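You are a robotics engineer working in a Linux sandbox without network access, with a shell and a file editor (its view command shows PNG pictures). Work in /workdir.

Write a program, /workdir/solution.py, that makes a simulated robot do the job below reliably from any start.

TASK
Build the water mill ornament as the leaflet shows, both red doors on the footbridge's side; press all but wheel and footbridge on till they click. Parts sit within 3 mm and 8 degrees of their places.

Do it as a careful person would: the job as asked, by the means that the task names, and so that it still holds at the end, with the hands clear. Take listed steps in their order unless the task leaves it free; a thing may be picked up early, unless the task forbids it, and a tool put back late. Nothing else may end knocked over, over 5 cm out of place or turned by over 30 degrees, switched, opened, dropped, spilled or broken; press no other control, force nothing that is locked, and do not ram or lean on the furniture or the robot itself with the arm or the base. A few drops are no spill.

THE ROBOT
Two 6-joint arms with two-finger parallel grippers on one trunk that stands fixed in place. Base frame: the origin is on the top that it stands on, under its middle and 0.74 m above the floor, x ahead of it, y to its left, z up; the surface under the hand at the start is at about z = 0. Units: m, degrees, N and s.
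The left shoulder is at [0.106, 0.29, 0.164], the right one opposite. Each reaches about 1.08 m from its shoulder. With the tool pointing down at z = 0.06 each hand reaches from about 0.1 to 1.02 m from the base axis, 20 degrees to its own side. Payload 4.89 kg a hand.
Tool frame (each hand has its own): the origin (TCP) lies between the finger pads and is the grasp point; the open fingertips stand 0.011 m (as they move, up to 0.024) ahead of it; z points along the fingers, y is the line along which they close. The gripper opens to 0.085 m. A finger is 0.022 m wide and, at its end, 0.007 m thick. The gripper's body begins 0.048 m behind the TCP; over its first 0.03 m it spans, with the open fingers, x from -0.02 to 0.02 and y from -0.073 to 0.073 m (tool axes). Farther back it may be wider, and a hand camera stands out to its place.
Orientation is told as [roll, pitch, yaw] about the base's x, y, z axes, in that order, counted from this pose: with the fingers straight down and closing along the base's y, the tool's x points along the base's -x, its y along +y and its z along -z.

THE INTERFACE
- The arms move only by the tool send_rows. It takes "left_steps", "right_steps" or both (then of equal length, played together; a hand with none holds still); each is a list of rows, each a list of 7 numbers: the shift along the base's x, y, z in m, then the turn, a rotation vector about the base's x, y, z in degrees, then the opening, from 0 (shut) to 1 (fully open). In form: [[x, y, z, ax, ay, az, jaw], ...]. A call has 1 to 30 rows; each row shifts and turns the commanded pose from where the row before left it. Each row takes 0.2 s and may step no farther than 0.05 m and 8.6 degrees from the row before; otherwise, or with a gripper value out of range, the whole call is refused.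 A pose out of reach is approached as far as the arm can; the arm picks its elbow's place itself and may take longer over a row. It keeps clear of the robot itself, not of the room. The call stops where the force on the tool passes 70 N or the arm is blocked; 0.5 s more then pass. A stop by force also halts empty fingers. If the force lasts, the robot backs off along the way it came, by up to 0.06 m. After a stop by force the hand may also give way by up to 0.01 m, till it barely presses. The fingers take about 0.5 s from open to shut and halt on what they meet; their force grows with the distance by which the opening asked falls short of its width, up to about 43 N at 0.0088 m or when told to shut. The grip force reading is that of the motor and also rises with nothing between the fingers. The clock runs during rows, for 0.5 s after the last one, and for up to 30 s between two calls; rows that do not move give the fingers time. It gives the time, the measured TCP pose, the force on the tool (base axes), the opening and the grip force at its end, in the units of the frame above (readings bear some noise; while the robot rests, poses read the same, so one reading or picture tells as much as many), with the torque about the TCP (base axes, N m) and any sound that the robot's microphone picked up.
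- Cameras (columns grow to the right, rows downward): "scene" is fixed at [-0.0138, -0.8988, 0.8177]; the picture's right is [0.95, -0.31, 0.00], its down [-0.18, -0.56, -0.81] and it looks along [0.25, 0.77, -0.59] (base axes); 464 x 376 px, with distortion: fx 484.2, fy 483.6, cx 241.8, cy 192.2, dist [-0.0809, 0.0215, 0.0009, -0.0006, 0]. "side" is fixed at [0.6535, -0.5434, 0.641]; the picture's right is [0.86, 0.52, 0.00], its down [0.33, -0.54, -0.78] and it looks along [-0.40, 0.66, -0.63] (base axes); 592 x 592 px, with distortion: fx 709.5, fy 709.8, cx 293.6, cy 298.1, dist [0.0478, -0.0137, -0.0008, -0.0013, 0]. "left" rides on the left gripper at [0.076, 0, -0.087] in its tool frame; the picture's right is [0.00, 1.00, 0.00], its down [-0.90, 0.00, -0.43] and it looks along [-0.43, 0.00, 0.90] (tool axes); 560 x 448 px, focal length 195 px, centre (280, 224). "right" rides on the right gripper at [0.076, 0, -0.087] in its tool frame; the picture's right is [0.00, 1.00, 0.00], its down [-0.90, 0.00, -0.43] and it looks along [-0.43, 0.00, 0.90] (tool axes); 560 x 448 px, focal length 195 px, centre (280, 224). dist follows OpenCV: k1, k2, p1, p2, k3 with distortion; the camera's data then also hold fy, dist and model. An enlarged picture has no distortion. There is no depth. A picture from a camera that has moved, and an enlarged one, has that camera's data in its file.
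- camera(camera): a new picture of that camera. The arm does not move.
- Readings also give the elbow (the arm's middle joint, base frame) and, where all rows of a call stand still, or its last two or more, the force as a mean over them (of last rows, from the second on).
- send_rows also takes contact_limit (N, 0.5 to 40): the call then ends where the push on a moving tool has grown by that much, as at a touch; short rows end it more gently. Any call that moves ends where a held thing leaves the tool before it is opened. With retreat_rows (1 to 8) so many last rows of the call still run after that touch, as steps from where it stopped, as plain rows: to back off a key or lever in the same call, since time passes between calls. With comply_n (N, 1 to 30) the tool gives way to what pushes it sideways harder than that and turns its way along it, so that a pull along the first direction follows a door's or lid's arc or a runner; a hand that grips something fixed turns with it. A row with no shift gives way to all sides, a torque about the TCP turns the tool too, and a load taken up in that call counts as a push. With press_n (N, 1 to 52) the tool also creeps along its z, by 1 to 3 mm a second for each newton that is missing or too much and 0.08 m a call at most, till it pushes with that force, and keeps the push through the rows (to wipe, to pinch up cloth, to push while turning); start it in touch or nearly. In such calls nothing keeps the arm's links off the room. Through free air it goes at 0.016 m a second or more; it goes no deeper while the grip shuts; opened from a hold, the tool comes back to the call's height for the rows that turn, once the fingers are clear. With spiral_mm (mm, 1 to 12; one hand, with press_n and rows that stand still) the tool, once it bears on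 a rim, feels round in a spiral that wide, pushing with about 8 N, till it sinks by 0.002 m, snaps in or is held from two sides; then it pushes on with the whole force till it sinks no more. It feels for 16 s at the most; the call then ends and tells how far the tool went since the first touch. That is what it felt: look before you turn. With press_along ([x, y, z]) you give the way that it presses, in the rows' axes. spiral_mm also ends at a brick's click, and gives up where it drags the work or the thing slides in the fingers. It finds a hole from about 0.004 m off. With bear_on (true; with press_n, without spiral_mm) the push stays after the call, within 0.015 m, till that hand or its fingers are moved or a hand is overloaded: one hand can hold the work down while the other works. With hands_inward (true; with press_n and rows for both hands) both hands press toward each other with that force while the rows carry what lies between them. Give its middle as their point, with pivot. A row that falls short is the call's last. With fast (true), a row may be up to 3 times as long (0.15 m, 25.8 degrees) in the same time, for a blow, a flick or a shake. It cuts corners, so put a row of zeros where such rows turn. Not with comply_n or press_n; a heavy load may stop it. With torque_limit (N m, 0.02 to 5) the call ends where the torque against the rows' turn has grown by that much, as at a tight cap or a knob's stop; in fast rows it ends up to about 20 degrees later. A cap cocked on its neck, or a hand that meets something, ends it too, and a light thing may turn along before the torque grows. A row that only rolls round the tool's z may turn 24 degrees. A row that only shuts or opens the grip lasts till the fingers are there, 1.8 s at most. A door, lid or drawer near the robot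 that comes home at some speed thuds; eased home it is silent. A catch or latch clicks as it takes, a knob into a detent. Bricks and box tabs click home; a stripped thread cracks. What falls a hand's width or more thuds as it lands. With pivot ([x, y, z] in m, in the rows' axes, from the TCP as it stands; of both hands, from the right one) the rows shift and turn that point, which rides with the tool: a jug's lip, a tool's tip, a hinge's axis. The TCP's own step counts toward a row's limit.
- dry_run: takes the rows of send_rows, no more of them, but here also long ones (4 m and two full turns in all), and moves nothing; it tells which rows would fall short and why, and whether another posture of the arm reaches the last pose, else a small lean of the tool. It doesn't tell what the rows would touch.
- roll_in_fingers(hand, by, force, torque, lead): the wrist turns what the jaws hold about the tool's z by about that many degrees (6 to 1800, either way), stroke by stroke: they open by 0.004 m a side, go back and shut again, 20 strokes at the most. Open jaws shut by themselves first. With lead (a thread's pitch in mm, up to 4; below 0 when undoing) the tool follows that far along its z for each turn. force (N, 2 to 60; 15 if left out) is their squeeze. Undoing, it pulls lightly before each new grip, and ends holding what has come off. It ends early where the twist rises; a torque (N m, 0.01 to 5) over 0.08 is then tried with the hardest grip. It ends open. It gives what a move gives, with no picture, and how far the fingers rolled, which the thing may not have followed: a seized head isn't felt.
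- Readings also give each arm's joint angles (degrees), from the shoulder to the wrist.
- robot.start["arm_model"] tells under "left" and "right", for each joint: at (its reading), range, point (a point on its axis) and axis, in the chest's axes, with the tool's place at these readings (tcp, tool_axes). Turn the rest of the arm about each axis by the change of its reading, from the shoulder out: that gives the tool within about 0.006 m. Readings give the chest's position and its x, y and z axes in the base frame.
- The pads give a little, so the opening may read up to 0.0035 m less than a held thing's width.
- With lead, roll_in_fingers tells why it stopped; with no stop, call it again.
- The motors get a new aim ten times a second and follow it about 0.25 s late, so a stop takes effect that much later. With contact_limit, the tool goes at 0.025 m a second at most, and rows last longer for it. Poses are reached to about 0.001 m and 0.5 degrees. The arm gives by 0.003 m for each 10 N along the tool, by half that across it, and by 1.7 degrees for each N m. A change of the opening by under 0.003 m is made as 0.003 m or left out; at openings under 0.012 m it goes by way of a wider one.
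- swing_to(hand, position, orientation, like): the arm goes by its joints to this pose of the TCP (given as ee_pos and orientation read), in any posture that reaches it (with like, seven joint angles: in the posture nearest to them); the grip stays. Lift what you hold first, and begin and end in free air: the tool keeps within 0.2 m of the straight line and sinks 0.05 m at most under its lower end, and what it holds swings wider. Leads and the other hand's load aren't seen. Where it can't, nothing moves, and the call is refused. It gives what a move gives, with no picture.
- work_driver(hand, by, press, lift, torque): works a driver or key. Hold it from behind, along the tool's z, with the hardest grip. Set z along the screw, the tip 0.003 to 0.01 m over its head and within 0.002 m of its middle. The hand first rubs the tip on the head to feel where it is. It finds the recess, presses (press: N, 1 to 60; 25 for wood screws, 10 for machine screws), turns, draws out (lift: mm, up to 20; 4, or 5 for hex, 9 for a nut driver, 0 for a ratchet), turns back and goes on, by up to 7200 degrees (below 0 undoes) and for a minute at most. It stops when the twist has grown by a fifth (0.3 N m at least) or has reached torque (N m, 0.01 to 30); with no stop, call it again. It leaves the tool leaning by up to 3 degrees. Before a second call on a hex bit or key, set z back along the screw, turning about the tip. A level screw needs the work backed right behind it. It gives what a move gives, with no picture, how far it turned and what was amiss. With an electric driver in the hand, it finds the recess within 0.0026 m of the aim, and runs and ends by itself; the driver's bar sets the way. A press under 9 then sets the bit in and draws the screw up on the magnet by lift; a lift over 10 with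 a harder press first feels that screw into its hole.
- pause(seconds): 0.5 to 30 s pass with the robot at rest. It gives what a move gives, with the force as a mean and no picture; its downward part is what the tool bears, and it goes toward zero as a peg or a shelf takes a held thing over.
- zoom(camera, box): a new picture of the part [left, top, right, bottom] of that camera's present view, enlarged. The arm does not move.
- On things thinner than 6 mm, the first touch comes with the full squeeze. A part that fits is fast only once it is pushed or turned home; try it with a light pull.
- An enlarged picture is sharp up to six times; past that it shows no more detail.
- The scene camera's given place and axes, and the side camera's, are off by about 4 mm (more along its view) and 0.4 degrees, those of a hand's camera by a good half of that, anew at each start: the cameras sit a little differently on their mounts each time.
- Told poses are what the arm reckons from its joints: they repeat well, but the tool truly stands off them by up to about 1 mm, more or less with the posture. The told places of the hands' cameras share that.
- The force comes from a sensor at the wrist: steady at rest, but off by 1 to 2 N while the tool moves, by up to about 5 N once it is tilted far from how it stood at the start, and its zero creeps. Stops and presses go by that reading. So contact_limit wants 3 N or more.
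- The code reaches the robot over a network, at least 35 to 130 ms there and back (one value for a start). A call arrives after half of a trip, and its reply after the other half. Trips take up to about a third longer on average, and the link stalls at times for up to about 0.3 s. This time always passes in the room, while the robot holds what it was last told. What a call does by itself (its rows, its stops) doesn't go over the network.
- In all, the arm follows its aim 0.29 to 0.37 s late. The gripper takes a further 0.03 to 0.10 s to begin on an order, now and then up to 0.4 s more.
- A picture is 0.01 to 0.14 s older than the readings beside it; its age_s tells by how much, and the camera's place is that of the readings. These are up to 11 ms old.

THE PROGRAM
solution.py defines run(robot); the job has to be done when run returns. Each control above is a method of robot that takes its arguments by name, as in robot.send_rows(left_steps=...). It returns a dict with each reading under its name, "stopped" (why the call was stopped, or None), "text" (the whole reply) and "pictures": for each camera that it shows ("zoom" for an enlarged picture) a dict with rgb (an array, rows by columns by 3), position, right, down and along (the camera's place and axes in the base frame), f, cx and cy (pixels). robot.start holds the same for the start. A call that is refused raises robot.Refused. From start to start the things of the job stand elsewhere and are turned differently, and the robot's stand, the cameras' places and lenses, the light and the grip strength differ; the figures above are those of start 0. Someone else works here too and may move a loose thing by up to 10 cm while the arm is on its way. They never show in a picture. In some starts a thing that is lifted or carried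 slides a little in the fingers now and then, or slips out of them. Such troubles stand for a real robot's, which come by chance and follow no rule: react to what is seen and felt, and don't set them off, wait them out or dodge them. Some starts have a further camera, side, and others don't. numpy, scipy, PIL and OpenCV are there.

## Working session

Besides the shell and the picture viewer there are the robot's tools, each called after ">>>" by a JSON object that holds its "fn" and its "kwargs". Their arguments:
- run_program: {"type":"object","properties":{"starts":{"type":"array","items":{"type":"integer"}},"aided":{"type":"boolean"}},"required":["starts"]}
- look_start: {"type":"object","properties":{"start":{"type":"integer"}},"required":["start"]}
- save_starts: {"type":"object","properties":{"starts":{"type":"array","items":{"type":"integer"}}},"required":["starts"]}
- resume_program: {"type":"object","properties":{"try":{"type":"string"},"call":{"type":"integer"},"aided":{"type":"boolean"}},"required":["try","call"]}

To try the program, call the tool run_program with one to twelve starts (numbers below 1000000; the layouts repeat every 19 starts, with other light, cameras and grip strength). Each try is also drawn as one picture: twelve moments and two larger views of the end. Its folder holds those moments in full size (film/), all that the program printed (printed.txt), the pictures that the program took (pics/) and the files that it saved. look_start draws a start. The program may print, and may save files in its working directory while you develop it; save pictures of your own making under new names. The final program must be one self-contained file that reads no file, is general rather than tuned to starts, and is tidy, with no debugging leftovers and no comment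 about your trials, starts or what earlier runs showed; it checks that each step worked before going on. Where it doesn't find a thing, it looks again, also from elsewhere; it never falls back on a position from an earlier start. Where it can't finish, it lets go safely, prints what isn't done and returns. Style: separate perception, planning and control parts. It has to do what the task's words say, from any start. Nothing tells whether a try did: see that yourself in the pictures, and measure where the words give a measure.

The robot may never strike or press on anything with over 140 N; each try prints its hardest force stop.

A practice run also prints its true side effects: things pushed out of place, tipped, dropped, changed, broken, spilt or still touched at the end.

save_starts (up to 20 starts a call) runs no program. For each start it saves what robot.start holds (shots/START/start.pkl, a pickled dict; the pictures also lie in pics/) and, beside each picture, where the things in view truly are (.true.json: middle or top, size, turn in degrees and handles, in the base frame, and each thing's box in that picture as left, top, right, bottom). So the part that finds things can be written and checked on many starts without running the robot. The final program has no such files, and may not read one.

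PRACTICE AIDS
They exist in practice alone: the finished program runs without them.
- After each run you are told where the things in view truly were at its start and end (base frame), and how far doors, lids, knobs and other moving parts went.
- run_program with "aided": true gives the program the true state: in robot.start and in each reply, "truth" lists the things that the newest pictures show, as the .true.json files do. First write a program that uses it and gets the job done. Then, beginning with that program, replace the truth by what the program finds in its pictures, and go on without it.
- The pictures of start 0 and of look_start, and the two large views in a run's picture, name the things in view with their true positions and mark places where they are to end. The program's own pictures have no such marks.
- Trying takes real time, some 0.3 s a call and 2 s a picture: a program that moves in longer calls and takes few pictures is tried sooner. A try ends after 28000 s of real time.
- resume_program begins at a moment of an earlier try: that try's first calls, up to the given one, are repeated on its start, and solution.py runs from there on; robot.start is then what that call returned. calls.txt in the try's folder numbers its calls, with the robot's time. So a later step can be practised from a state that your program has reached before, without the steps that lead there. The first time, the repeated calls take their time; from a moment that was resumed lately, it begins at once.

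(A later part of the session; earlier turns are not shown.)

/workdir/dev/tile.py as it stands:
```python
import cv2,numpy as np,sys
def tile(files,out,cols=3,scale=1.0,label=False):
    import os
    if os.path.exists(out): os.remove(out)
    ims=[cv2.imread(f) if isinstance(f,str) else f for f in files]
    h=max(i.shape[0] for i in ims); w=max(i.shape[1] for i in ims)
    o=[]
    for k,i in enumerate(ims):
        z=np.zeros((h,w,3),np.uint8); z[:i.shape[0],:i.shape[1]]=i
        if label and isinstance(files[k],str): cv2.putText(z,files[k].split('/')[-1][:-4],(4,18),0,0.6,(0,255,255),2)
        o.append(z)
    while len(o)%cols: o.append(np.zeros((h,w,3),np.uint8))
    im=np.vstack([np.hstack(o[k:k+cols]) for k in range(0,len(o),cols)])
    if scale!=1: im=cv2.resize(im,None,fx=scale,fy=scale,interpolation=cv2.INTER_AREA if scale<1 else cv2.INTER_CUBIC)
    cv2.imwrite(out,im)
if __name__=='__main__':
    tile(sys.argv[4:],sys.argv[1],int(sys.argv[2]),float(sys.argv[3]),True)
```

```bash
cd /workdir && ls -R src dev | head -50 && wc -l src/* && cat src/00_head.py src/10_geometry.py src/20_model.py src/25_gripper.py
```

```text
dev:
ba.npz
ba.py
ba2.py
cams_cam.npz
cams_tcp.npz
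dims.py
e1.py
e2.py
e3.py
e4.py
e5.py
g.py
k1.py
kin.py
lib0.py
lib1.py
m1.py
m2.py
m3.py
m4.py
m5.py
m6.py
maps.py
mk.sh
off.py
tile.py
tri.py
truth.py
x.py

src:
00_head.py
10_geometry.py
20_model.py
25_gripper.py
30_fit.py
50_kin.py
70_control.py
   11 src/00_head.py
  145 src/10_geometry.py
   97 src/20_model.py
   18 src/25_gripper.py
  172 src/30_fit.py
   66 src/50_kin.py
   99 src/70_control.py
  608 total
"""Builds the water mill ornament: model, perception, planning, control, and the job itself."""

import functools
import itertools

import cv2
import numpy as np
from scipy import ndimage
from scipy.spatial import ConvexHull
from scipy.spatial.transform import Rotation

# ---------------------------------------------------------------------------
# Geometry
# ---------------------------------------------------------------------------

MM = 0.001
EX, EY, EZ = np.eye(3)


def unit(v):
    return np.asarray(v, float) / max(np.linalg.norm(v), 1e-12)


def turn(axis, degrees):
    return Rotation.from_rotvec(unit(axis) * np.radians(degrees)).as_matrix()


def angle_between(a, b):
    return float(np.degrees(np.arccos(np.clip(unit(a) @ unit(b), -1.0, 1.0))))


def heading(v):
    return float(np.degrees(np.arctan2(v[1], v[0])))


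def swing(a, b):
    """The smallest rotation that takes direction a to direction b."""
    return turn(np.cross(a, b), angle_between(a, b))


class Pose:
    """A rigid placement: x -> R x + p."""

    def __init__(self, p=(0.0, 0.0, 0.0), R=None):
        self.p = np.array(p, float)
        self.R = np.eye(3) if R is None else np.array(R, float)

    def __matmul__(self, other):
        return Pose(self.R @ other.p + self.p, self.R @ other.R)

    def __call__(self, points):
        return np.asarray(points, float) @ self.R.T + self.p

    def inverse(self):
        return Pose(-self.R.T @ self.p, self.R.T)

    def shifted(self, by):
        return Pose(self.p + by, self.R)

    def turned(self, R, about):
        return Pose(R @ (self.p - about) + about, R @ self.R)

    def gap(self, other):
        """Distance and angle (degrees) to another pose."""
        angle = Rotation.from_matrix(self.R.T @ other.R).magnitude()
        return float(np.linalg.norm(self.p - other.p)), float(np.degrees(angle))


class Solid:
    """A convex body. `colour` names its paint; a `curved` one shows its facets only in outline."""

    def __init__(self, corners_mm, colour=None, curved=False, drawn=True):
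        self.corners = np.array(corners_mm, float) * MM
        self.colour, self.drawn = colour, drawn
        hull = ConvexHull(self.corners)
        alike = np.abs(hull.equations[:, None] - hull.equations[None]).max(2) < 1e-6
        face = alike.argmax(1)
        self.planes = hull.equations[np.unique(face)]
        self.edges = []
        for a, neighbours in enumerate(hull.neighbors):
            for b in neighbours:
                if a < b and face[a] != face[b]:
                    i, j = np.intersect1d(hull.simplices[a], hull.simplices[b])
                    na, nb = hull.equations[a, :3], hull.equations[b, :3]
                    self.edges.append((i, j, na, nb, curved and na @ nb > 0.92))

    def blocks(self, points, eye):
        """Which points are hidden from the eye by this body (all in its own frame)."""
        height = points @ self.planes[:, :3].T + self.planes[:, 3] + 0.1 * MM
        rate = (eye - points) @ self.planes[:, :3].T
        crossing = -height / np.where(np.abs(rate) < 1e-12, 1e-12, rate)
        enters = np.where(rate < 0, crossing, 0.0).max(1)
        leaves = np.where(rate >= 0, crossing, 1.0).min(1)
        return np.maximum(enters, 0.0) < np.minimum(leaves, 1.0)


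def box(x, y, z, colour=None, **options):
    return Solid(list(itertools.product(x, y, z)), colour, **options)


def ring(radius, z, centre=(0.0, 0.0), sides=24):
    a = np.arange(sides) * 2 * np.pi / sides
    radius = radius * 2 / (1 + np.cos(np.pi / sides))
    return np.c_[centre[0] + radius * np.cos(a), centre[1] + radius * np.sin(a), np.full(sides, z)]


def lathe(profile, colour=None, centre=(0.0, 0.0), sides=24, axes=(0, 1, 2)):
    """A turned body from (radius, height) pairs; `axes` lays it along another axis."""
    corners = np.vstack([ring(r, z, centre, sides) for r, z in profile])
    return Solid(corners[:, list(axes)], colour, curved=True)


def outline(corners_mm, normal=None):
    """A closed line on a surface; without a normal it runs round the z axis."""
    corners = np.array(corners_mm, float) * MM
    lines = []
    for a, b in zip(corners, np.roll(corners, -1, 0)):
        lines.append((a, b, unit((a + b) * [1, 1, 0]) if normal is None else unit(normal)))
    return lines


class Shape:
    """Solids and painted lines, with sample points along everything that shows as an edge."""

    def __init__(self, solids, lines=(), spacing=2.0):
        self.solids = list(solids)
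        edges = [(s.corners[i], s.corners[j], na, nb, soft)
                 for s in self.solids if s.drawn for i, j, na, nb, soft in s.edges]
        edges += [(a, b, n, n, False) for a, b, n in lines]
        rows = []
        for a, b, na, nb, soft in edges:
            length = np.linalg.norm(b - a)
            count = max(1, round(length / (spacing * MM)))
            for k in range(count):
                weight = min(1.0, length / count / (spacing * MM) * 2)
                rows.append(np.r_[a + (b - a) * (k + 0.5) / count, (b - a) / length, na, nb, soft, weight])
        rows = np.array(rows).reshape(-1, 14)
        self.points, self.tangents = rows[:, 0:3], rows[:, 3:6]
        self.normal_a, self.normal_b = rows[:, 6:9], rows[:, 9:12]
        self.soft, self.weights = rows[:, 12] > 0, rows[:, 13]
        self.corners = np.vstack([s.corners for s in self.solids])
        self.middle = (self.corners.min(0) + self.corners.max(0)) / 2

    def hides(self, points, eye):
        hidden = np.zeros(len(points), bool)
        for solid in self.solids:
            hidden |= solid.blocks(points, eye)
        return hidden

    def seen_from(self, eye):
        """Indices of the edge samples that an eye (in the shape's frame) can see."""
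        sight = eye - self.points
        sight /= np.linalg.norm(sight, axis=1)[:, None]
        a, b = (sight * self.normal_a).sum(1), (sight * self.normal_b).sum(1)
        shown = np.flatnonzero(np.where(self.soft, a * b < 0, np.maximum(a, b) > 0.12))
        return shown[~self.hides(self.points[shown], eye)]
# ---------------------------------------------------------------------------
# Model of the kit (millimetres; every part stands on z = 0 as it is built in)
# ---------------------------------------------------------------------------

BOARD_TOP = 0.009
ROCK_TOP = 18.0
ROCK_OUTLINE = [(-131.0, 17.9), (-124.4, 39.0), (-97.8, 55.2), (-58.8, 62.0), (-19.4, 64.7), (16.0, 66.0),
                (55.5, 63.7), (92.5, 54.2), (116.8, 37.4), (127.3, 17.8), (128.5, -1.8), (124.9, -21.1),
                (116.1, -41.3), (94.3, -59.2), (55.8, -68.5), (17.5, -69.1), (-22.4, -68.3), (-58.7, -66.8),
                (-99.6, -60.2), (-123.8, -42.6), (-128.5, -21.5)]
STREAM = [(24.6, 57.8), (48.5, 52.4), (41.8, 22.1), (46.6, -14.9), (44.2, -38.9), (48.5, -57.6),
          (24.5, -63.1), (19.2, -40.0), (21.8, -14.1), (17.0, 23.4)]
RIPPLE = [(35.4, 52.6), (30.5, 22.7), (35.4, -14.4), (32.9, -57.9)]
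MILL, BEARINGS, NOZZLE = (-32.0, 18.0), (30.0, 18.0), (72.0, 22.0)
GREEN_PEG, RED_PEG, BRIDGE_PEGS = (-102.0, 2.0), (102.0, -16.0), ((9.0, -42.0), (57.0, -42.0))
LEAVES = [(-4, 21), (-17, 42), (-17, 58), (-9, 71), (0, 78), (9, 71), (17, 58), (17, 42), (4, 21)]


def spigot(centre, bottom, top, colour):
    steps = ((21.45, bottom), (21.45, top - 1.5), (19.95, top))
    return Solid([(centre[0] + a * h, centre[1] + b * h, z) for a in (-1, 1) for b in (-1, 1) for h, z in steps], colour)


def peg(centre, radius, bottom, top, colour=None):
    return lathe([(radius, bottom), (radius, top - 1), (radius - 1, top)], colour, centre, sides=16)


def fork(centre, inner, bottom, notch, top, colour):
    """Two notched posts that take the wheel's axle."""
    solids = []
    for side in (-1, 1):
        ys = (centre[1] + side * inner, centre[1] + side * (inner + 5))
        solids.append(box((centre[0] - 9, centre[0] + 9), ys, (bottom, notch), colour))
        prong = ((3.6, notch), (9, notch), (9, top), (5.8, top), (3.6, top - 4))
        solids += [Solid([(centre[0] + s * x, y, z) for y in ys for x, z in prong], colour) for s in (-1, 1)]
    return solids


def socket_lines(radius, groove):
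    """The groove round a push-on foot and the hole under it."""
    return outline(ring(radius, groove - 0.5)) + outline(ring(radius, groove)) + outline(ring(3.3, 0), -EZ)


def rock_shape():
    flat = lambda points: np.c_[points, np.full(len(points), ROCK_TOP)]
    rim, ripple = flat(ROCK_OUTLINE), flat(RIPPLE)
    solids = [Solid(np.vstack([rim, rim * [1, 1, 0]]), "rock", drawn=False), spigot(MILL, ROCK_TOP, 24, "plinth"),
              peg(NOZZLE, 3, ROCK_TOP, 26), peg(GREEN_PEG, 3, ROCK_TOP, 27), peg(RED_PEG, 3, ROCK_TOP, 27)]
    solids += [peg(p, 2.5, ROCK_TOP, 27) for p in BRIDGE_PEGS] + fork(BEARINGS, 12.5, ROCK_TOP, 48.8, 58, "rock")
    ripple = np.vstack([ripple + 1.2 * EX, ripple[::-1] - 1.2 * EX])
    return Shape(solids, outline(rim, EZ) + outline(flat(STREAM), EZ) + outline(ripple, EZ))


def storey_shape(height, colour):
    return Shape([box((-25, 25), (-25, 25), (0, height), colour), spigot((0, 0), height, height + 5, colour)])


def roof_shape():
    gables = [(x, y, z) for x in (-26, 26) for y, z in ((-31, 8), (31, 8), (0, 34))]
    return Shape([box((-26, 26), (-27, 27), (0, 8), "red"), Solid(gables, "red"),
                  box((-24, -8), (-8, 8), (26, 35), "grey"), peg((-16, 0), 3, 35, 42, "grey")])


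def wheel_shape():
    """Its origin is the middle of the axle, which lies along y."""
    across = (0, 2, 1)
    drum = lathe([(26.5, -7), (26.5, 7)], "dark", axes=across)
    drum.drawn = False
    solids = [lathe([(28, 7 * s), (28, 9 * s)], "dark", sides=32, axes=across) for s in (-1, 1)]
    solids += [drum, lathe([(2.4, -21), (3, -20.4), (3, 20.4), (2.4, 21)], "dark", sides=16, axes=across)]
    return Shape(solids, [line for s in (-1, 1) for line in outline(ring(20, 9 * s, sides=32)[:, across], s * EY)])


def bridge_shape():
    solids = [box((-32, 32), (-13, 13), (0, 4.6), "ochre")]
    for ys in ((-13, -10.6), (10.6, 13)):
        solids.append(box((-32, 32), ys, (15.2, 18.6), "ochre"))
        solids += [box((x - 2, x + 2), ys, (4.6, 15.2), "ochre") for x in range(-30, 31, 15)]
    return Shape(solids, [line for x in (-24, 24) for line in outline(ring(3.5, 4.6, (x, 0), 16), EZ)])


def air_stone_shape():
    return Shape([lathe([(6.5, 0), (7, 0.5), (7, 21), (6, 22)], "blue")], socket_lines(7, 9), spacing=1.2)


def pot_shape():
    solids = [lathe([(6.3, 0), (6.9, 0.6), (6.9, 18)], "orange"), lathe([(6.9, 18), (7.5, 19), (7.5, 22)], "orange")]
    return Shape(solids, socket_lines(6.9, 9) + outline(ring(5, 22), EZ), spacing=1.2)


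def plant_shape(colour):
    leaves = Solid([(x, y, z) for x, z in LEAVES for y in (-1.5, 1.5)], colour, drawn=False)
    return Shape([lathe([(9, 0), (9.5, 0.5), (9.5, 17), (3, 21)], colour), leaves], socket_lines(9.5, 11), spacing=1.2)


ROCK = rock_shape()
REST = Shape([box((-30, 30), (-28, 28), (0, 5), "wood")] + fork((0, 0), 13, 5, 35, 44, "wood"))
@functools.lru_cache(maxsize=64)
def gripper_shape(opening):
    """The gripper in its tool frame: pads, finger backs, linkage, body and the two boxes on it."""
    half, tip = opening / 2 / MM, fingertip(opening) / MM
    knee_y, knee_z = np.interp(half, (0, 25, 42.7), (63, 68, 69)), np.interp(half, (0, 25, 42.7), (-66, -77, -88))
    solids = []
    for s in (-1, 1):
        pad = [(half, tip), (half + 7.4, tip), (half, tip - 37.5), (half + 7.4, tip - 37.5)]
        back = [(half + 7, tip - 7), (half + 13.2, tip - 10), (half + 7, tip - 40), (half + 14.5, tip - 40)]
        outer = [(half + 10, tip - 38), (half + 30, tip - 45), (half + 34, tip - 52), (knee_y, knee_z),
                 (knee_y - 4, knee_z - 5), (30, -95)]
        inner = [(half, tip - 40), (half + 12, tip - 38), (half + 14, tip - 46), (7, -84), (20, -84)]
        for profile, width in ((pad, 11), (back, 8), (outer, 14), (inner, 18)):
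            solids.append(Solid([(x, s * y, z) for x in (-width, width) for y, z in profile]))
    solids.append(Solid([(x, s * y, z) for x in (-19, 19) for s in (-1, 1) for y, z in ((17, -45), (41, -79), (38, -100))]))
    solids.append(lathe([(38, -96), (39, -200)], sides=12))
    solids.append(box((-53, -36), (-18, 18), (-118, -82)))
    return Shape(solids, spacing=4.0)
```

```bash
cd /workdir && cat src/30_fit.py src/50_kin.py src/70_control.py
```

```text
# ---------------------------------------------------------------------------
# Perception: pictures and the fitting of shapes to their edges
# ---------------------------------------------------------------------------

class View:
    """One picture with the pose of its camera and the bodies that may stand in the way."""

    def __init__(self, picture, camera, screens=()):
        self.rgb = np.asarray(picture["rgb"])
        self.f, self.centre = picture["f"], np.array([picture["cx"], picture["cy"]]) - 0.5
        self.camera, self.screens = camera, list(screens)

    def pixels(self, points):
        local = self.camera.inverse()(points)
        return local[..., :2] / np.maximum(local[..., 2:], 1e-3) * self.f + self.centre

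    def inside(self, pixels, margin=0):
        rows, columns = self.rgb.shape[:2]
        return ((pixels >= margin) & (pixels <= [columns - 1 - margin, rows - 1 - margin])).all(-1)

    def screened(self, points):
        hidden = np.zeros(len(points), bool)
        for shape, pose in self.screens:
            back = pose.inverse()
            hidden |= shape.hides(back(points), back(self.camera.p))
        return hidden

    def slopes(self):
        """Brightness gradients of the three channels, in units of the picture's grain."""
        tone = cv2.GaussianBlur(np.sqrt(self.rgb.astype(np.float32) + 4.0), (0, 0), 0.9)
        across, down = cv2.Scharr(tone, cv2.CV_32F, 1, 0), cv2.Scharr(tone, cv2.CV_32F, 0, 1)
        grain = max(float(np.median(np.sqrt((across ** 2 + down ** 2).sum(2)))), 0.4)
        return across / grain, down / grain


def sample(image, pixels):
    pixels = np.asarray(pixels, np.float32)
    return cv2.remap(image, pixels[..., 0], pixels[..., 1], cv2.INTER_LINEAR, borderMode=cv2.BORDER_REPLICATE)


class Probes:
    """Short scans across the edges that a shape at a pose should show in one view."""

    def __init__(self, shape, pose, view, reach, skip=1):
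        index = shape.seen_from(pose.inverse()(view.camera.p))[::skip]
        points = pose(shape.points[index])
        keep = view.inside(view.pixels(points), 4)
        keep[keep] = ~view.screened(points[keep])
        self.index, self.points = index[keep], points[keep]
        self.weights = shape.weights[self.index]
        self.at = view.pixels(self.points)
        along = view.pixels(self.points + 0.1 * MM * shape.tangents[self.index] @ pose.R.T) - self.at
        along /= np.maximum(np.linalg.norm(along, axis=1), 1e-9)[:, None]
        self.normal = np.c_[-along[:, 1], along[:, 0]]
        local = view.camera.inverse()(self.points)
        slant = -(self.normal * local[:, :2]).sum(1) / local[:, 2]
        self.pull = np.c_[self.normal, slant] @ view.camera.R.T
        self.scale = view.f / local[:, 2]
        self.view = view
        if len(self.index):
            self._scan(reach, along)

    def _scan(self, reach, along):
        half = int(np.clip(np.ceil(reach * np.median(self.scale)), 3, 110))
        steps = np.arange(-half, half + 1)
        grid = self.at[:, None] + steps[None, :, None] * self.normal[:, None]
        across, down = (sample(g, grid) for g in self.view.slopes)
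        crossing = across * self.normal[:, None, :1] + down * self.normal[:, None, 1:]
        running = across * along[:, None, :1] + down * along[:, None, 1:]
        slope = np.linalg.norm(crossing, axis=2)
        before, here, after = slope[:, :-2], slope[:, 1:-1], slope[:, 2:]
        clear = np.maximum(here - 1.5 * np.linalg.norm(running, axis=2)[:, 1:-1] - 1.0, 0.0)
        self.strength = np.where((here > before) & (here >= after), clear / (clear + 3.0), 0.0)
        fine = 0.5 * (before - after) / np.minimum(before - 2 * here + after, -1e-6)
        self.offsets = (steps[1:-1] + np.clip(fine, -0.5, 0.5)) / self.scale[:, None]

    def nearest(self, shift, width):
        """Offset and merit of the best picture edge near each probe, once it is moved by `shift`."""
        width = np.maximum(width, 0.6 / self.scale)[:, None]
        merit = self.strength * np.exp(-0.5 * ((self.offsets - shift[:, None]) / width) ** 2)
        best = merit.argmax(1)[:, None]
        return np.take_along_axis(self.offsets, best, 1)[:, 0], np.take_along_axis(merit, best, 1)[:, 0]

    def scores(self, shifts, width):
        """Summed merit for many trial shifts (trials by probes) at once."""
        spread = max(width * float(np.median(self.scale)), 0.8)
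        bell = -0.5 * (np.arange(-int(3 * spread), int(3 * spread) + 1)[None] / spread) ** 2
        table = np.exp(ndimage.grey_dilation(np.log(self.strength + 1e-4), structure=bell, mode="constant", cval=-9))
        table = np.pad(table - 0.5 * table.mean(1, keepdims=True), ((0, 0), (1, 1)))
        column = np.rint(shifts * self.scale).astype(int) + table.shape[1] // 2
        return table[np.arange(len(table)), np.clip(column, 0, table.shape[1] - 1)] @ self.weights

    def rates(self, pivot):
        """How each probe's edge moves with a shift of the shape and a turn about the pivot."""
        return np.c_[self.pull, np.cross(self.points - pivot, self.pull)]


def moved(pose, twist, pivot):
    return pose.turned(Rotation.from_rotvec(twist[3:]).as_matrix(), pivot).shifted(twist[:3])


def freedom(shift_mm, turn_degrees, axes=np.eye(3)):
    """How far a pose may be off, along and about the given axes, as a matrix of twists."""
    spread = np.zeros((6, 6))
    spread[:3, :3] = axes * np.multiply(shift_mm, MM)
    spread[3:, 3:] = axes * np.radians(turn_degrees)
    return spread


def search_pose(shape, pose, views, spread):
    """Coarse alignment by trying many poses within the spread."""
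    rng = np.random.default_rng(0)
    for shrink in (1.0, 0.4):
        pivot = pose(shape.middle)
        size = np.linalg.norm(shape.corners - shape.middle, axis=1).max()
        reach = shrink * (np.linalg.norm(spread[:3], 2) + 0.7 * size * np.linalg.norm(spread[3:], 2))
        probes = [p for p in (Probes(shape, pose, v, 2.5 * reach, skip=2) for v in views) if len(p.index)]
        if not probes:
            return pose
        rates = [p.rates(pivot) @ spread * shrink for p in probes]
        leaders = np.zeros((1, 6))
        for scatter in (1.0, 0.4, 0.2, 0.1):
            trials = np.vstack([leaders, leaders[rng.integers(len(leaders), size=1200)]
                                + scatter * rng.standard_normal((1200, 6))])
            score = sum(p.scores(trials @ r.T, 0.25 * scatter * reach) for p, r in zip(probes, rates))
            leaders = trials[np.argsort(-score)[:12]]
        pose = moved(pose, spread @ leaders[0] * shrink, pivot)
    return pose


def refine_pose(shape, pose, views, spread, widths=(0.6, 0.35, 0.2, 0.15)):
    """Least-squares alignment to the nearest edges. Returns the pose and the share of edges found."""
    total, share = np.zeros(6), 0.0
    for width in np.multiply(widths, MM):
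        pivot = pose(shape.middle)
        probes = [p for p in (Probes(shape, pose, v, 4 * width) for v in views) if len(p.index)]
        if sum(len(p.index) for p in probes) < 12:
            return pose, 0.0
        rates = [p.rates(pivot) @ spread for p in probes]
        weights = np.concatenate([p.weights for p in probes])
        all_rates, step = np.vstack(rates), np.zeros(6)
        for _ in range(4):
            found = [p.nearest(r @ step, width) for p, r in zip(probes, rates)]
            offsets, merit = (np.concatenate(column) for column in zip(*found))
            trust = weights * merit / (0.3 * MM) ** 2
            step = np.linalg.solve(all_rates.T @ (all_rates * trust[:, None]) + np.eye(6),
                                   all_rates.T @ (trust * offsets) - total)
        total += step
        pose = moved(pose, spread @ step, pivot)
        share = float(weights @ merit / weights.sum())
    return pose, share


def fit_pose(shape, pose, views, spread):
    return refine_pose(shape, search_pose(shape, pose, views, spread), views, spread)


def fit_mount(shape, pose, views, mount, spread):
    """The camera's place on the hand and the shape's pose that make all the views agree."""
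    seen = [fit_pose(shape, pose, [view], freedom(2.0, 0.6)) for view in views]
    prior = np.block([[spread, np.zeros((6, 6))], [np.zeros((6, 6)), freedom(2.0, 0.4)]])
    pivot, rows, offsets = pose(shape.middle), [], []
    for view, (found, share) in zip(views, seen):
        probes = Probes(shape, found, view, 1 * MM)
        root = np.sqrt(probes.weights / max(probes.weights.sum(), 1.0) * share * 8) / (0.1 * MM)
        by_mount = -probes.rates(view.camera.p) @ np.kron(np.eye(2), view.tool.R)
        rows.append(np.c_[probes.rates(pivot), by_mount] @ prior * root[:, None])
        offsets.append(((probes.points - pose(shape.points[probes.index])) * probes.pull).sum(1) * root)
    rows, offsets = np.vstack(rows), np.concatenate(offsets)
    step = prior @ np.linalg.solve(rows.T @ rows + np.eye(12), rows.T @ offsets)
    return moved(mount, step[6:], mount.p), moved(pose, step[:6], pivot)
# ---------------------------------------------------------------------------
# Planning: the arm's kinematics
# ---------------------------------------------------------------------------

DOWN = np.diag([-1.0, 1.0, -1.0])
CAMERA_AXES = turn(EY, -25.5) @ turn(EZ, 90)
ARM_FOOT = np.array([0.06, -0.42, 0.164])
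UPPER_ARM, FOREARM, SIDEWAYS, WRIST, HAND = 0.425, 0.392, 0.134, 0.100, 0.242


def tool_turn(yaw, pitch=0.0):
    """The tool's axes; a positive pitch leans its back away from its camera."""
    return turn(EZ, yaw) @ turn(EY, pitch) @ DOWN


def fingertip(opening):
    """How far the fingertips stand ahead of the TCP."""
    return float(np.sqrt(0.0571 ** 2 - (opening / 2 - 0.005) ** 2) - 0.0325)


def solve_arm(hand, tool):
    """Joint angles (elbow up) and the joints' places from shoulder to wrist, or None out of reach."""
    mirror = np.array([1.0, -1.0 if hand == "left" else 1.0, 1.0])
    along, across = tool.R[:, 2] * mirror, tool.R[:, 0] * mirror
    wrist = tool.p * mirror - HAND * along - ARM_FOOT
    radius = np.hypot(wrist[0], wrist[1])
    if radius < SIDEWAYS + 0.03:
        return None
    pan = np.arctan2(wrist[1], wrist[0]) - np.arcsin(SIDEWAYS / radius)
    out, side = np.array([np.cos(pan), np.sin(pan), 0]), np.array([-np.sin(pan), np.cos(pan), 0])
    dip = np.arctan2(-along @ out, -along[2])
    link = np.cos(dip) * out - np.sin(dip) * EZ
    knuckle = wrist - WRIST * link
    bend = ((knuckle @ out) ** 2 + knuckle[2] ** 2 - UPPER_ARM ** 2 - FOREARM ** 2) / (2 * UPPER_ARM * FOREARM)
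    if not -0.93 < bend < 0.96:
        return None
    elbow = np.arccos(bend)
    lift = np.arctan2(knuckle @ out, knuckle[2]) - np.arctan2(FOREARM * np.sin(elbow), UPPER_ARM + FOREARM * bend)
    roll = np.arctan2(-link @ (tool.R[:, 1] * -mirror * mirror[1]), -link @ across)
    angles = np.degrees([pan, lift, elbow, lift + elbow - dip, np.arccos(along @ side), roll])
    joint = UPPER_ARM * (np.sin(lift) * out + np.cos(lift) * EZ)
    places = np.array([0.138 * side, joint + 0.138 * side, joint, knuckle - 0.127 * side, knuckle, wrist])
    return angles, (places + ARM_FOOT) * mirror


def lean_and_yaw(R):
    lean = swing(-EZ, R[:, 2])
    return Rotation.from_matrix(lean).as_rotvec(), heading((lean.T @ R @ DOWN)[:, 0])


def straight_path(hand, start, goal, step=0.04, turn_step=7.5):
    """Poses from start to goal, turning the way round that the wrist's roll allows; None if there is none."""
    (lean0, yaw0), (lean1, yaw1) = lean_and_yaw(start.R), lean_and_yaw(goal.R)
    short = (yaw1 - yaw0 + 180) % 360 - 180
    for sweep in (short, short - np.copysign(360, short)):
        degrees = abs(sweep) + np.degrees(np.linalg.norm(lean1 - lean0))
        count = int(np.ceil(max(1, np.linalg.norm(goal.p - start.p) / step, degrees / turn_step)))
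        path = [Pose(start.p + (goal.p - start.p) * t,
                     Rotation.from_rotvec(lean0 + (lean1 - lean0) * t).as_matrix() @ tool_turn(yaw0 + sweep * t))
                for t in np.linspace(0, 1, count + 1)]
        arms = [solve_arm(hand, pose) for pose in path]
        if None not in arms:
            rolls = np.array([angles[5] for angles, _ in arms])
            if np.abs(np.diff(rolls)).max() < 90 and np.abs(rolls).max() < 174.5:
                return path
    return None
# ---------------------------------------------------------------------------
# Control
# ---------------------------------------------------------------------------

FULL_OPENING = 0.0853


class Setback(Exception):
    """A step did not go as planned."""


class Rig:
    """The robot and its latest readings."""

    def __init__(self, robot):
        self.robot, self.readings = robot, dict(robot.start)

    def call(self, control, **arguments):
        try:
            reply = getattr(self.robot, control)(**arguments)
        except self.robot.Refused as refusal:
            raise Setback(f"{control} was refused: {refusal}")
        self.readings.update(reply)
        return reply


class Arm:
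    """One arm with its gripper and its camera."""

    def __init__(self, rig, hand):
        self.rig, self.hand = rig, hand
        self.jaw = 1.0
        self.mount = Pose(self.pose.inverse()(rig.readings["pictures"][hand]["position"]), CAMERA_AXES)

    def reading(self, name):
        return self.rig.readings[f"{self.hand}_{name}"]

    @property
    def pose(self):
        turned = Rotation.from_euler("xyz", self.reading("orientation"), degrees=True).as_matrix()
        return Pose(self.reading("ee_pos"), turned @ DOWN)

    @property
    def opening(self):
        return self.reading("opening")

    @property
    def force(self):
        return np.array(self.reading("contact_force"), float)

    def send(self, steps, **options):
        """Plays steps (shift and turn); returns the last reply, which tells if they were cut short."""
        rows = [[float(x) for x in step] + [float(self.jaw)] for step in steps]
        for first in range(0, len(rows), 30):
            reply = self.rig.call("send_rows", **{f"{self.hand}_steps": rows[first:first + 30]}, **options)
            if reply["stopped"]:
                break
        return reply

    def follow(self, path, settle=1, **options):
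        steps = [np.r_[b.p - a.p, Rotation.from_matrix(b.R @ a.R.T).as_rotvec(degrees=True)]
                 for a, b in zip(path, path[1:])]
        return self.send(steps + [np.zeros(6)] * settle, **options)

    def move(self, *goals, step=0.04, settle=1, **options):
        path = [self.pose]
        for goal in goals:
            leg = straight_path(self.hand, path[-1], goal, step)
            if leg is None:
                raise Setback("a pose is out of reach")
            path += leg[1:]
        return self.follow(path, settle, **options)

    def shift(self, by, **options):
        return self.move(self.pose.shifted(by), **options)

    def set_opening(self, width):
        self.jaw = float(np.clip(width / FULL_OPENING, 0.0, 1.0))
        return self.send([np.zeros(6)] * 3)

    def look(self, points=None, margin=0.01):
        """A picture from the hand's camera, enlarged to just take in the given points."""
        camera = self.pose @ self.mount
        if points is None:
            picture = self.rig.call("camera", camera=self.hand)["pictures"][self.hand]
        else:
            whole = self.rig.robot.start["pictures"][self.hand]
            size = np.array(whole["rgb"].shape[1::-1], float)
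            local = camera.inverse()(points)
            depth = np.maximum(local[:, 2:], 0.02)
            pixels, pad = local[:, :2] / depth * whole["f"] + size / 2, margin / depth * whole["f"]
            low, high = np.clip((pixels - pad).min(0), 0, size), np.clip((pixels + pad).max(0), 0, size)
            half = size / 2 * np.clip(((high - low) / size).max(), 1 / 6, 1)
            middle = np.clip((low + high) / 2, half, size - half)
            frame = [float(x) for x in np.r_[middle - half, middle + half]]
            picture = self.rig.call("zoom", camera=self.hand, box=frame)["pictures"]["zoom"]
        view = View(picture, camera, [(gripper_shape(round(self.opening, 4)), self.pose)])
        view.tool = self.pose
        return view
```

```bash
cd /workdir && cat dev/x.py dev/off.py dev/e5.py dev/truth.py dev/mk.sh; ls runs; ls runs/013_start19
```

```text
import pickle, time
np.set_printoptions(suppress=True,linewidth=170,precision=4)
SH={'base':ROCK,'stone':storey_shape(40,'grey'),'timber':storey_shape(34,'cream'),'roof':roof_shape(),'wheel':wheel_shape(),'bridge':bridge_shape(),
    'air':air_stone_shape(),'pot':pot_shape(),'green':plant_shape('green'),'red':plant_shape('red'),'rest':REST}
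TN={'base':'ornament rock base','stone':'stone mill storey','timber':'timbered mill storey','roof':'mill roof','wheel':'mill wheel','bridge':'footbridge','air':'air stone','pot':'chimney pot','green':'green plastic plant','red':'red plastic plant','rest':'wooden wheel rest'}
def tpose(rig,n,flip=1):
    t=[x for x in rig.readings['truth'] if x['name']==TN[n]]
    if not t: return None
    t=t[0]; R=turn(EZ,t['yaw'])
    if t['tilt']>45: R=R@turn(EX,flip*t['tilt'])
    mid=SH[n].middle if n!='base' else np.array([-.001,.0026,.029])
    return Pose(np.array(t['centre'])-R@mid,R)
def ps(P): return '[%s] rpy %s'%(' '.join('%.2f'%x for x in P.p*1000),' '.join('%.2f'%x for x in Rotation.from_matrix(P.R).as_euler('xyz',degrees=True)))
def tell(tag,arm,r=None,text=False):
    print(tag,'t=%.1f'%arm.rig.readings['t'],'p',np.round(arm.pose.p*1000,1),'o',arm.reading('orientation'),'F',arm.force,'T',arm.reading('torque'),'op',arm.opening,'g',arm.reading('finger_force'),r and r['stopped'] or '')
    if text: print('   TEXT:',r['text'])
NV=[0]
def keep(view,tag,items=()):
    NV[0]+=1
    pickle.dump(dict(rgb=view.rgb,f=view.f,cx=view.centre[0]+.5,cy=view.centre[1]+.5,cam=(view.camera.p,view.camera.R),tool=(view.tool.p,view.tool.R),opening=getattr(view,'opening',None)),open('v%03d_%s.pkl'%(NV[0],tag),'wb'))
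    im=view.rgb[:,:,::-1].copy()
    for shape,pose in items:
        p=Probes(shape,pose,view,0.001)
        if not len(p.index): continue
        o,m=p.nearest(np.zeros(len(p.index)),0.0002)
        for u,mm in zip(p.at,m): cv2.circle(im,tuple(int(round(x*16)) for x in u),12,(0,255,0) if mm>.3 else (255,0,255),-1,cv2.LINE_AA,4)
    cv2.imwrite('v%03d_%s.jpg'%(NV[0],tag),im)
def over(arm,target,yaw,height,pitch=0,off=0.0):
    R=tool_turn(yaw,pitch); return Pose(np.array(target)+[0,0,height]-R@np.array([0.076-off,0,0])*[1,1,0],R)
def calibrate(rig,arm):
    arm.look(); B=tpose(rig,'base')
    views=[]
    for yaw in (0,90,180,-90):
        try: arm.move(over(arm,B.p,yaw,0.13,off=0.05))
        except Setback as e: print('cal',yaw,e); continue
        views.append(arm.look(B(ROCK.corners),0.005)); 
    B=tpose(rig,'base'); B.p[2]=BOARD_TOP
    m0=arm.mount
    arm.mount,B=fit_mount(ROCK,B,views,arm.mount,freedom((3,3,0.05),(0.05,0.05,2)))
    print('mount',ps(m0),'->',ps(arm.mount)); print('base',ps(B))
    for v in views:
        v.camera=v.tool@arm.mount
        P,s=refine_pose(ROCK,B,[v],freedom((1,1,0.3),(0.1,0.1,0.5))); print('  view',ps(P),'%.2f'%s); keep(v,'cal',[(ROCK,B)])
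    return B
def begin(robot):
    rig=Rig(robot); L=Arm(rig,'left'); A=Arm(rig,'right')
    if L.pose.p[2]<0.5:
        r=L.move(Pose([0.42,0.31,0.6],DOWN)); print(heard(r),L.force)
        A.move(Pose([A.pose.p[0],A.pose.p[1],0.33],DOWN),Pose([0.36,-0.05,0.33],DOWN))
    return rig,L,A
def seeit(rig,arm,n,P,yaw,h=0.09,spread=None,tag=None):
    arm.move(over(arm,P(SH[n].middle),yaw,h,off=0.05))
    v=arm.look(P(SH[n].corners),0.012)
    Q,s=fit_pose(SH[n],P,[v],freedom((1.5,1.5,0.2),(0.3,0.3,1.5)) if spread is None else spread); keep(v,tag or n,[(SH[n],Q)])
    print('see',n,ps(Q),'%.2f'%s); return Q
def inhand(arm,n,G,spread=None):
    P=arm.pose@G; v=arm.look(P(SH[n].corners),0.01)
    v.screens.append((gripper_shape(round(arm.opening-0.002,4)),arm.pose)); Q,s=fit_pose(SH[n],P,[v],freedom((0.5,0.1,0.5),(0.1,0.8,0.1),arm.pose.R) if spread is None else spread); keep(v,'hand_'+n,[(SH[n],Q)])
    G2=arm.pose.inverse()@Q; print('inhand',n,ps(G),'->',ps(G2),'%.2f'%s); return G2
def heard(r): return [l for l in r['text'].split('\n') if not l.startswith(('left_','right_','right joints','left joints','chest','t:','stopped in'))]
def rgrasp(n,theta,flip,up,zc=None,m=1.0):
    """tool pose in part frame; up = unit vector (part frame) toward which the hand leans"""
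    r={'air':7,'pot':6.9}.get(n,9.5); th=np.radians(theta)
    a=-(np.sin(th)*up+np.cos(th)*EZ); c=np.cross(EZ,up)*flip
    R=np.c_[np.cross(c,a),c,a]
    uc=-r+m+11*np.cos(th) if theta>20 else 0
    if zc is None: zc=1.5+11*np.sin(th)
    return Pose((uc*up+zc*EZ)*MM-a*fingertip(2*r*MM),R)
def lying(rig,A,n,P0=None):
    best=[]
    c=(P0 or tpose(rig,n))(SH[n].middle)
    A.move(over(A,c,0,0.09,off=0.05)); v=A.look(np.array([c]),0.05 if n in('red','green') else 0.025)
    for fl in (1,-1):
        P=tpose(rig,n,fl)
        Q,s=fit_pose(SH[n],P,[v],freedom((1.5,1.5,0.2),(0.5,0.5,2))); best.append((s,fl,Q))
    print(n,[(round(s,2),fl) for s,fl,Q in best]); s,fl,Q=max(best,key=lambda x:x[0]); keep(v,n,[(SH[n],Q)]); print('lying',ps(Q),Q.R[:,2])
    return Q
def upof(P): u=P.R.T@EZ; u[2]=0; return unit(u)
def grab(A,n,P,g,w):
    T=P@g; A.set_opening(w)
    A.move(Pose([*A.pose.p[:2],max(A.pose.p[2],0.15)],A.pose.R),Pose([T.p[0],T.p[1],0.15],T.R),T.shifted([0,0,0.02]),settle=2)
    r=A.move(T,step=0.004,contact_limit=5,settle=2); tell('at',A,r); print('  target',T.p*1000)
    r=A.set_opening(0); tell('shut',A,r)
    r=A.shift([0,0,0.06],step=0.015,settle=2); tell('lift',A,r)
    return inhand(A,n,g.inverse())
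def put(A,n,G,goal,w,extra=0.002):
    T=goal@G.inverse()
    A.move(Pose([*A.pose.p[:2],max(A.pose.p[2],0.15)],A.pose.R),Pose([T.p[0],T.p[1],0.15],T.R),T.shifted([0,0,0.02]),settle=2)
    G=inhand(A,n,G); T=goal@G.inverse()
    A.move(T.shifted([0,0,0.006]),settle=2)
    r=A.move(T.shifted([0,0,-extra]),step=0.001,contact_limit=3,settle=1); tell('put',A,r); print('  target',T.p*1000)
    A.set_opening(w); A.shift([0,0,0.08],step=0.015)
def ramp(A,fs,**kw):
    for f in fs:
        r=A.send([np.zeros(6)]*4,press_n=f,press_along=[0,0,-1],**kw); tell('press%d'%f,A,r)
        if heard(r): print('  ',heard(r))
        if 'snap' in r['text']: return True
def insert(A,n,G,B,local,err=(0,0,0)):
    T=B@local@G.inverse()
    A.move(Pose([*A.pose.p[:2],max(A.pose.p[2],0.21)],A.pose.R),Pose([T.p[0],T.p[1],0.21],T.R),T.shifted([0,0,0.03]),settle=2)
    v=A.look(B(ROCK.corners)); v.screens.append((SH[n],A.pose@G)); B2,s=fit_pose(ROCK,B,[v],freedom((1,1,0.5),(0.2,0.2,0.5))); keep(v,'hover',[(ROCK,B2)]); print('base again',ps(B2),s)
    G=inhand(A,n,G); T=(B2@local@G.inverse()).shifted(err)
    r=A.move(T.shifted([0,0,0.012]),settle=3); tell('above',A,r); print('  target',T.p*1000)
    r=A.move(T.shifted([0,0,-0.002]),step=0.001,contact_limit=4); tell('touch',A,r)
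    keep(A.look(np.array([B2(local.p)]),0.03),'touch',[(ROCK,B2),(SH[n],A.pose@G)])
    if A.pose.p[2]-T.p[2]>0.003:
        r=A.send([np.zeros(6)]*3,press_n=10,press_along=[0,0,-1],spiral_mm=3); tell('spiral',A,r); print(heard(r))
    return B2
def gpose(tip,a,c,w):
    a=unit(a); c=np.array(c,float); return Pose(np.array(tip)*MM-a*fingertip(w*MM),np.c_[np.cross(c,a),c,a])
def back(A,d=0.04,up=0.08):
    T=A.pose; T1=T.shifted(-T.R[:,2]*d); A.move(T1,T1.shifted([0,0,up]),step=0.02)
def toppress(A,top,yaw,fs=(10,20,25,30,35,40,45,50),w=0.0):
    T=Pose(top+[0,0,fingertip(w)],tool_turn(yaw)); A.set_opening(w)
    A.move(Pose([*A.pose.p[:2],max(A.pose.p[2],0.2)],A.pose.R),Pose([T.p[0],T.p[1],0.2],T.R),T.shifted([0,0,0.008]),settle=2)
    r=A.move(T.shifted([0,0,-0.003]),step=0.002,contact_limit=4); tell('toptouch',A,r); print('  seat',T.p*1000)
    ramp(A,fs,comply_n=3); A.shift([0,0,0.06])
import sys,glob,json,os
src=''.join(open(f).read()+'\n\n' for f in sorted(glob.glob('/workdir/src/[0-8]*.py')))
exec(compile(src,'src','exec'))
np.set_printoptions(suppress=True,linewidth=170,precision=4)
from tile import tile
def draw(view,items,scale=1,color=(255,0,255)):
    im=cv2.resize(view.rgb[:,:,::-1].copy(),None,fx=scale,fy=scale,interpolation=cv2.INTER_CUBIC)
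    for shape,pose in items:
        p=Probes(shape,pose,view,0.001)
        if not len(p.index): continue
        o,m=p.nearest(np.zeros(len(p.index)),0.0002)
        for u,mm in zip(p.at,m): cv2.circle(im,tuple(int(round(x*16)) for x in (u+.5)*scale-.5),12,(0,255,0) if mm>.3 else color,-1,cv2.LINE_AA,4)
    return im
import pickle
def load(f):
    d=pickle.load(open(glob.glob(f)[0],'rb')); v=View(d,Pose(*d['cam'])); v.tool=Pose(*d['tool']); return v
def ps(P): return '[%s] rpy %s'%(' '.join('%.2f'%x for x in P.p*1000),' '.join('%.2f'%x for x in Rotation.from_matrix(P.R).as_euler('xyz',degrees=True)))
def PP(p,rpy): return Pose(np.array(p)*MM,Rotation.from_euler('xyz',rpy,degrees=True).as_matrix())
def unroll(v,P,r,L,name):
    # picture resampled on the plane through the axis that faces the camera, and on the near mantle line
    e=P.inverse()(v.camera.p); u=unit(e*[1,1,0]); w=np.cross(EZ,u)
    z=np.arange(-3,L+3,0.04); s=np.arange(-r-2,r+2,0.04)
    Z,S=np.meshgrid(z,s); H=np.sqrt(np.maximum(r*r-S*S,0))
    pts=P((Z[...,None]*EZ+S[...,None]*w+H[...,None]*u)*MM)
    im=sample(v.rgb,v.pixels(pts))[:,:,::-1].copy(); im=np.clip(im*1.5,0,255).astype(np.uint8)
    for k in range(-2,int(L)+3):
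        x=int((k+3)/0.04); cv2.line(im,(x,0),(x,14 if k%5 else 30),(0,255,255),1)
        cv2.line(im,(x,im.shape[0]//2-4),(x,im.shape[0]//2+4),(0,255,255),1)
    for k in (-r,r): y=int((k+r+2)/0.04); cv2.line(im,(0,y),(60,y),(0,255,255),1); cv2.line(im,(im.shape[1]-60,y),(im.shape[1],y),(0,255,255),1)
    return im
def pano(rig,arm,pts,tag):
    camera=arm.pose@arm.mount; whole=rig.robot.start["pictures"][arm.hand]; size=np.array([560.,448.])
    local=camera.inverse()(pts); px=local[:,:2]/local[:,2:]*whole['f']+size/2
    low,high=np.clip(px.min(0),0,size),np.clip(px.max(0),0,size)
    half=size/2*np.clip(((high-low)/size).max(),1/6,1); mid=np.clip((low+high)/2,half,size-half)
    T=[[rig.call('zoom',camera=arm.hand,box=[float(x) for x in np.r_[mid+half*[i-1,j-1],mid+half*[i,j]]])['pictures']['zoom'] for i in(0,1)] for j in (0,1)]
    pic=dict(T[0][0]); pic['rgb']=np.vstack([np.hstack([t['rgb'] for t in r]) for r in T])
    v=View(pic,camera); v.tool=arm.pose; keep(v,tag)
def run(robot):
    rig,L,A=begin(robot)
    A.move(Pose([0.34,0,0.38],DOWN)); keep(A.look(),'wide')
    truth={t['name']:t for t in rig.readings['truth']}
    c=np.array(truth['ornament rock base']['centre'])*0+(truth['blue project board']['centre'] if 'blue project board' in truth else [0.27,0,0])
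    pts=np.array([[c[0]+a,c[1]+b,0] for a in(-0.26,0.2) for b in(-0.34,0.34)])
    A.move(Pose([c[0]+0.01,c[1],0.38],DOWN)); pano(rig,A,pts,'pano')
    truth.update({t['name']:t for t in rig.readings['truth']})
    pickle.dump(truth,open('truth.pkl','wb'))
import json,glob
def things(i):
    d={}
    for f in sorted(glob.glob(f'/workdir/shots/{i}/pics/*.true.json')):
        for t in json.load(open(f))['things']: d[t['name']]=t
    return d
if __name__=='__main__':
    import pickle
    for i in range(19):
        s=pickle.load(open(f'/workdir/shots/{i}/start.pkl','rb'))
        print('---',i,list(s['pictures']),s['left_ee_pos'],s['right_ee_pos'])
        for n,t in things(i).items():
            print('  %-24s'%n,t['centre'],t.get('size'),t.get('yaw'),t.get('tilt'))
#!/bin/bash
cd /workdir; python3 - "$@" <<'P'
import glob,sys
parts=[open(f).read().rstrip('\n') for f in sorted(glob.glob('src/[0-9]*.py'))+sys.argv[1:]]
open('solution.py','w').write(parts[0]+'\n\n'+'\n\n\n'.join(parts[1:])+'\n')
P
python3 -c "import solution"
002_start4
003_start4
004_start2
005_start2
006_start2
007_start18
008_start18
009_start18
010_start18
011_start18
012_start25
013_start19
013_start20
013_start22
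013_start23
013_start24
013_start26
013_start27
013_start28
013_start29
013_start31
013_start33
013_start34
calls.txt
film
film.png
pics
printed.txt
solution.py
truth.pkl
v001_wide.jpg
v001_wide.pkl
v002_pano.jpg
v002_pano.pkl
```

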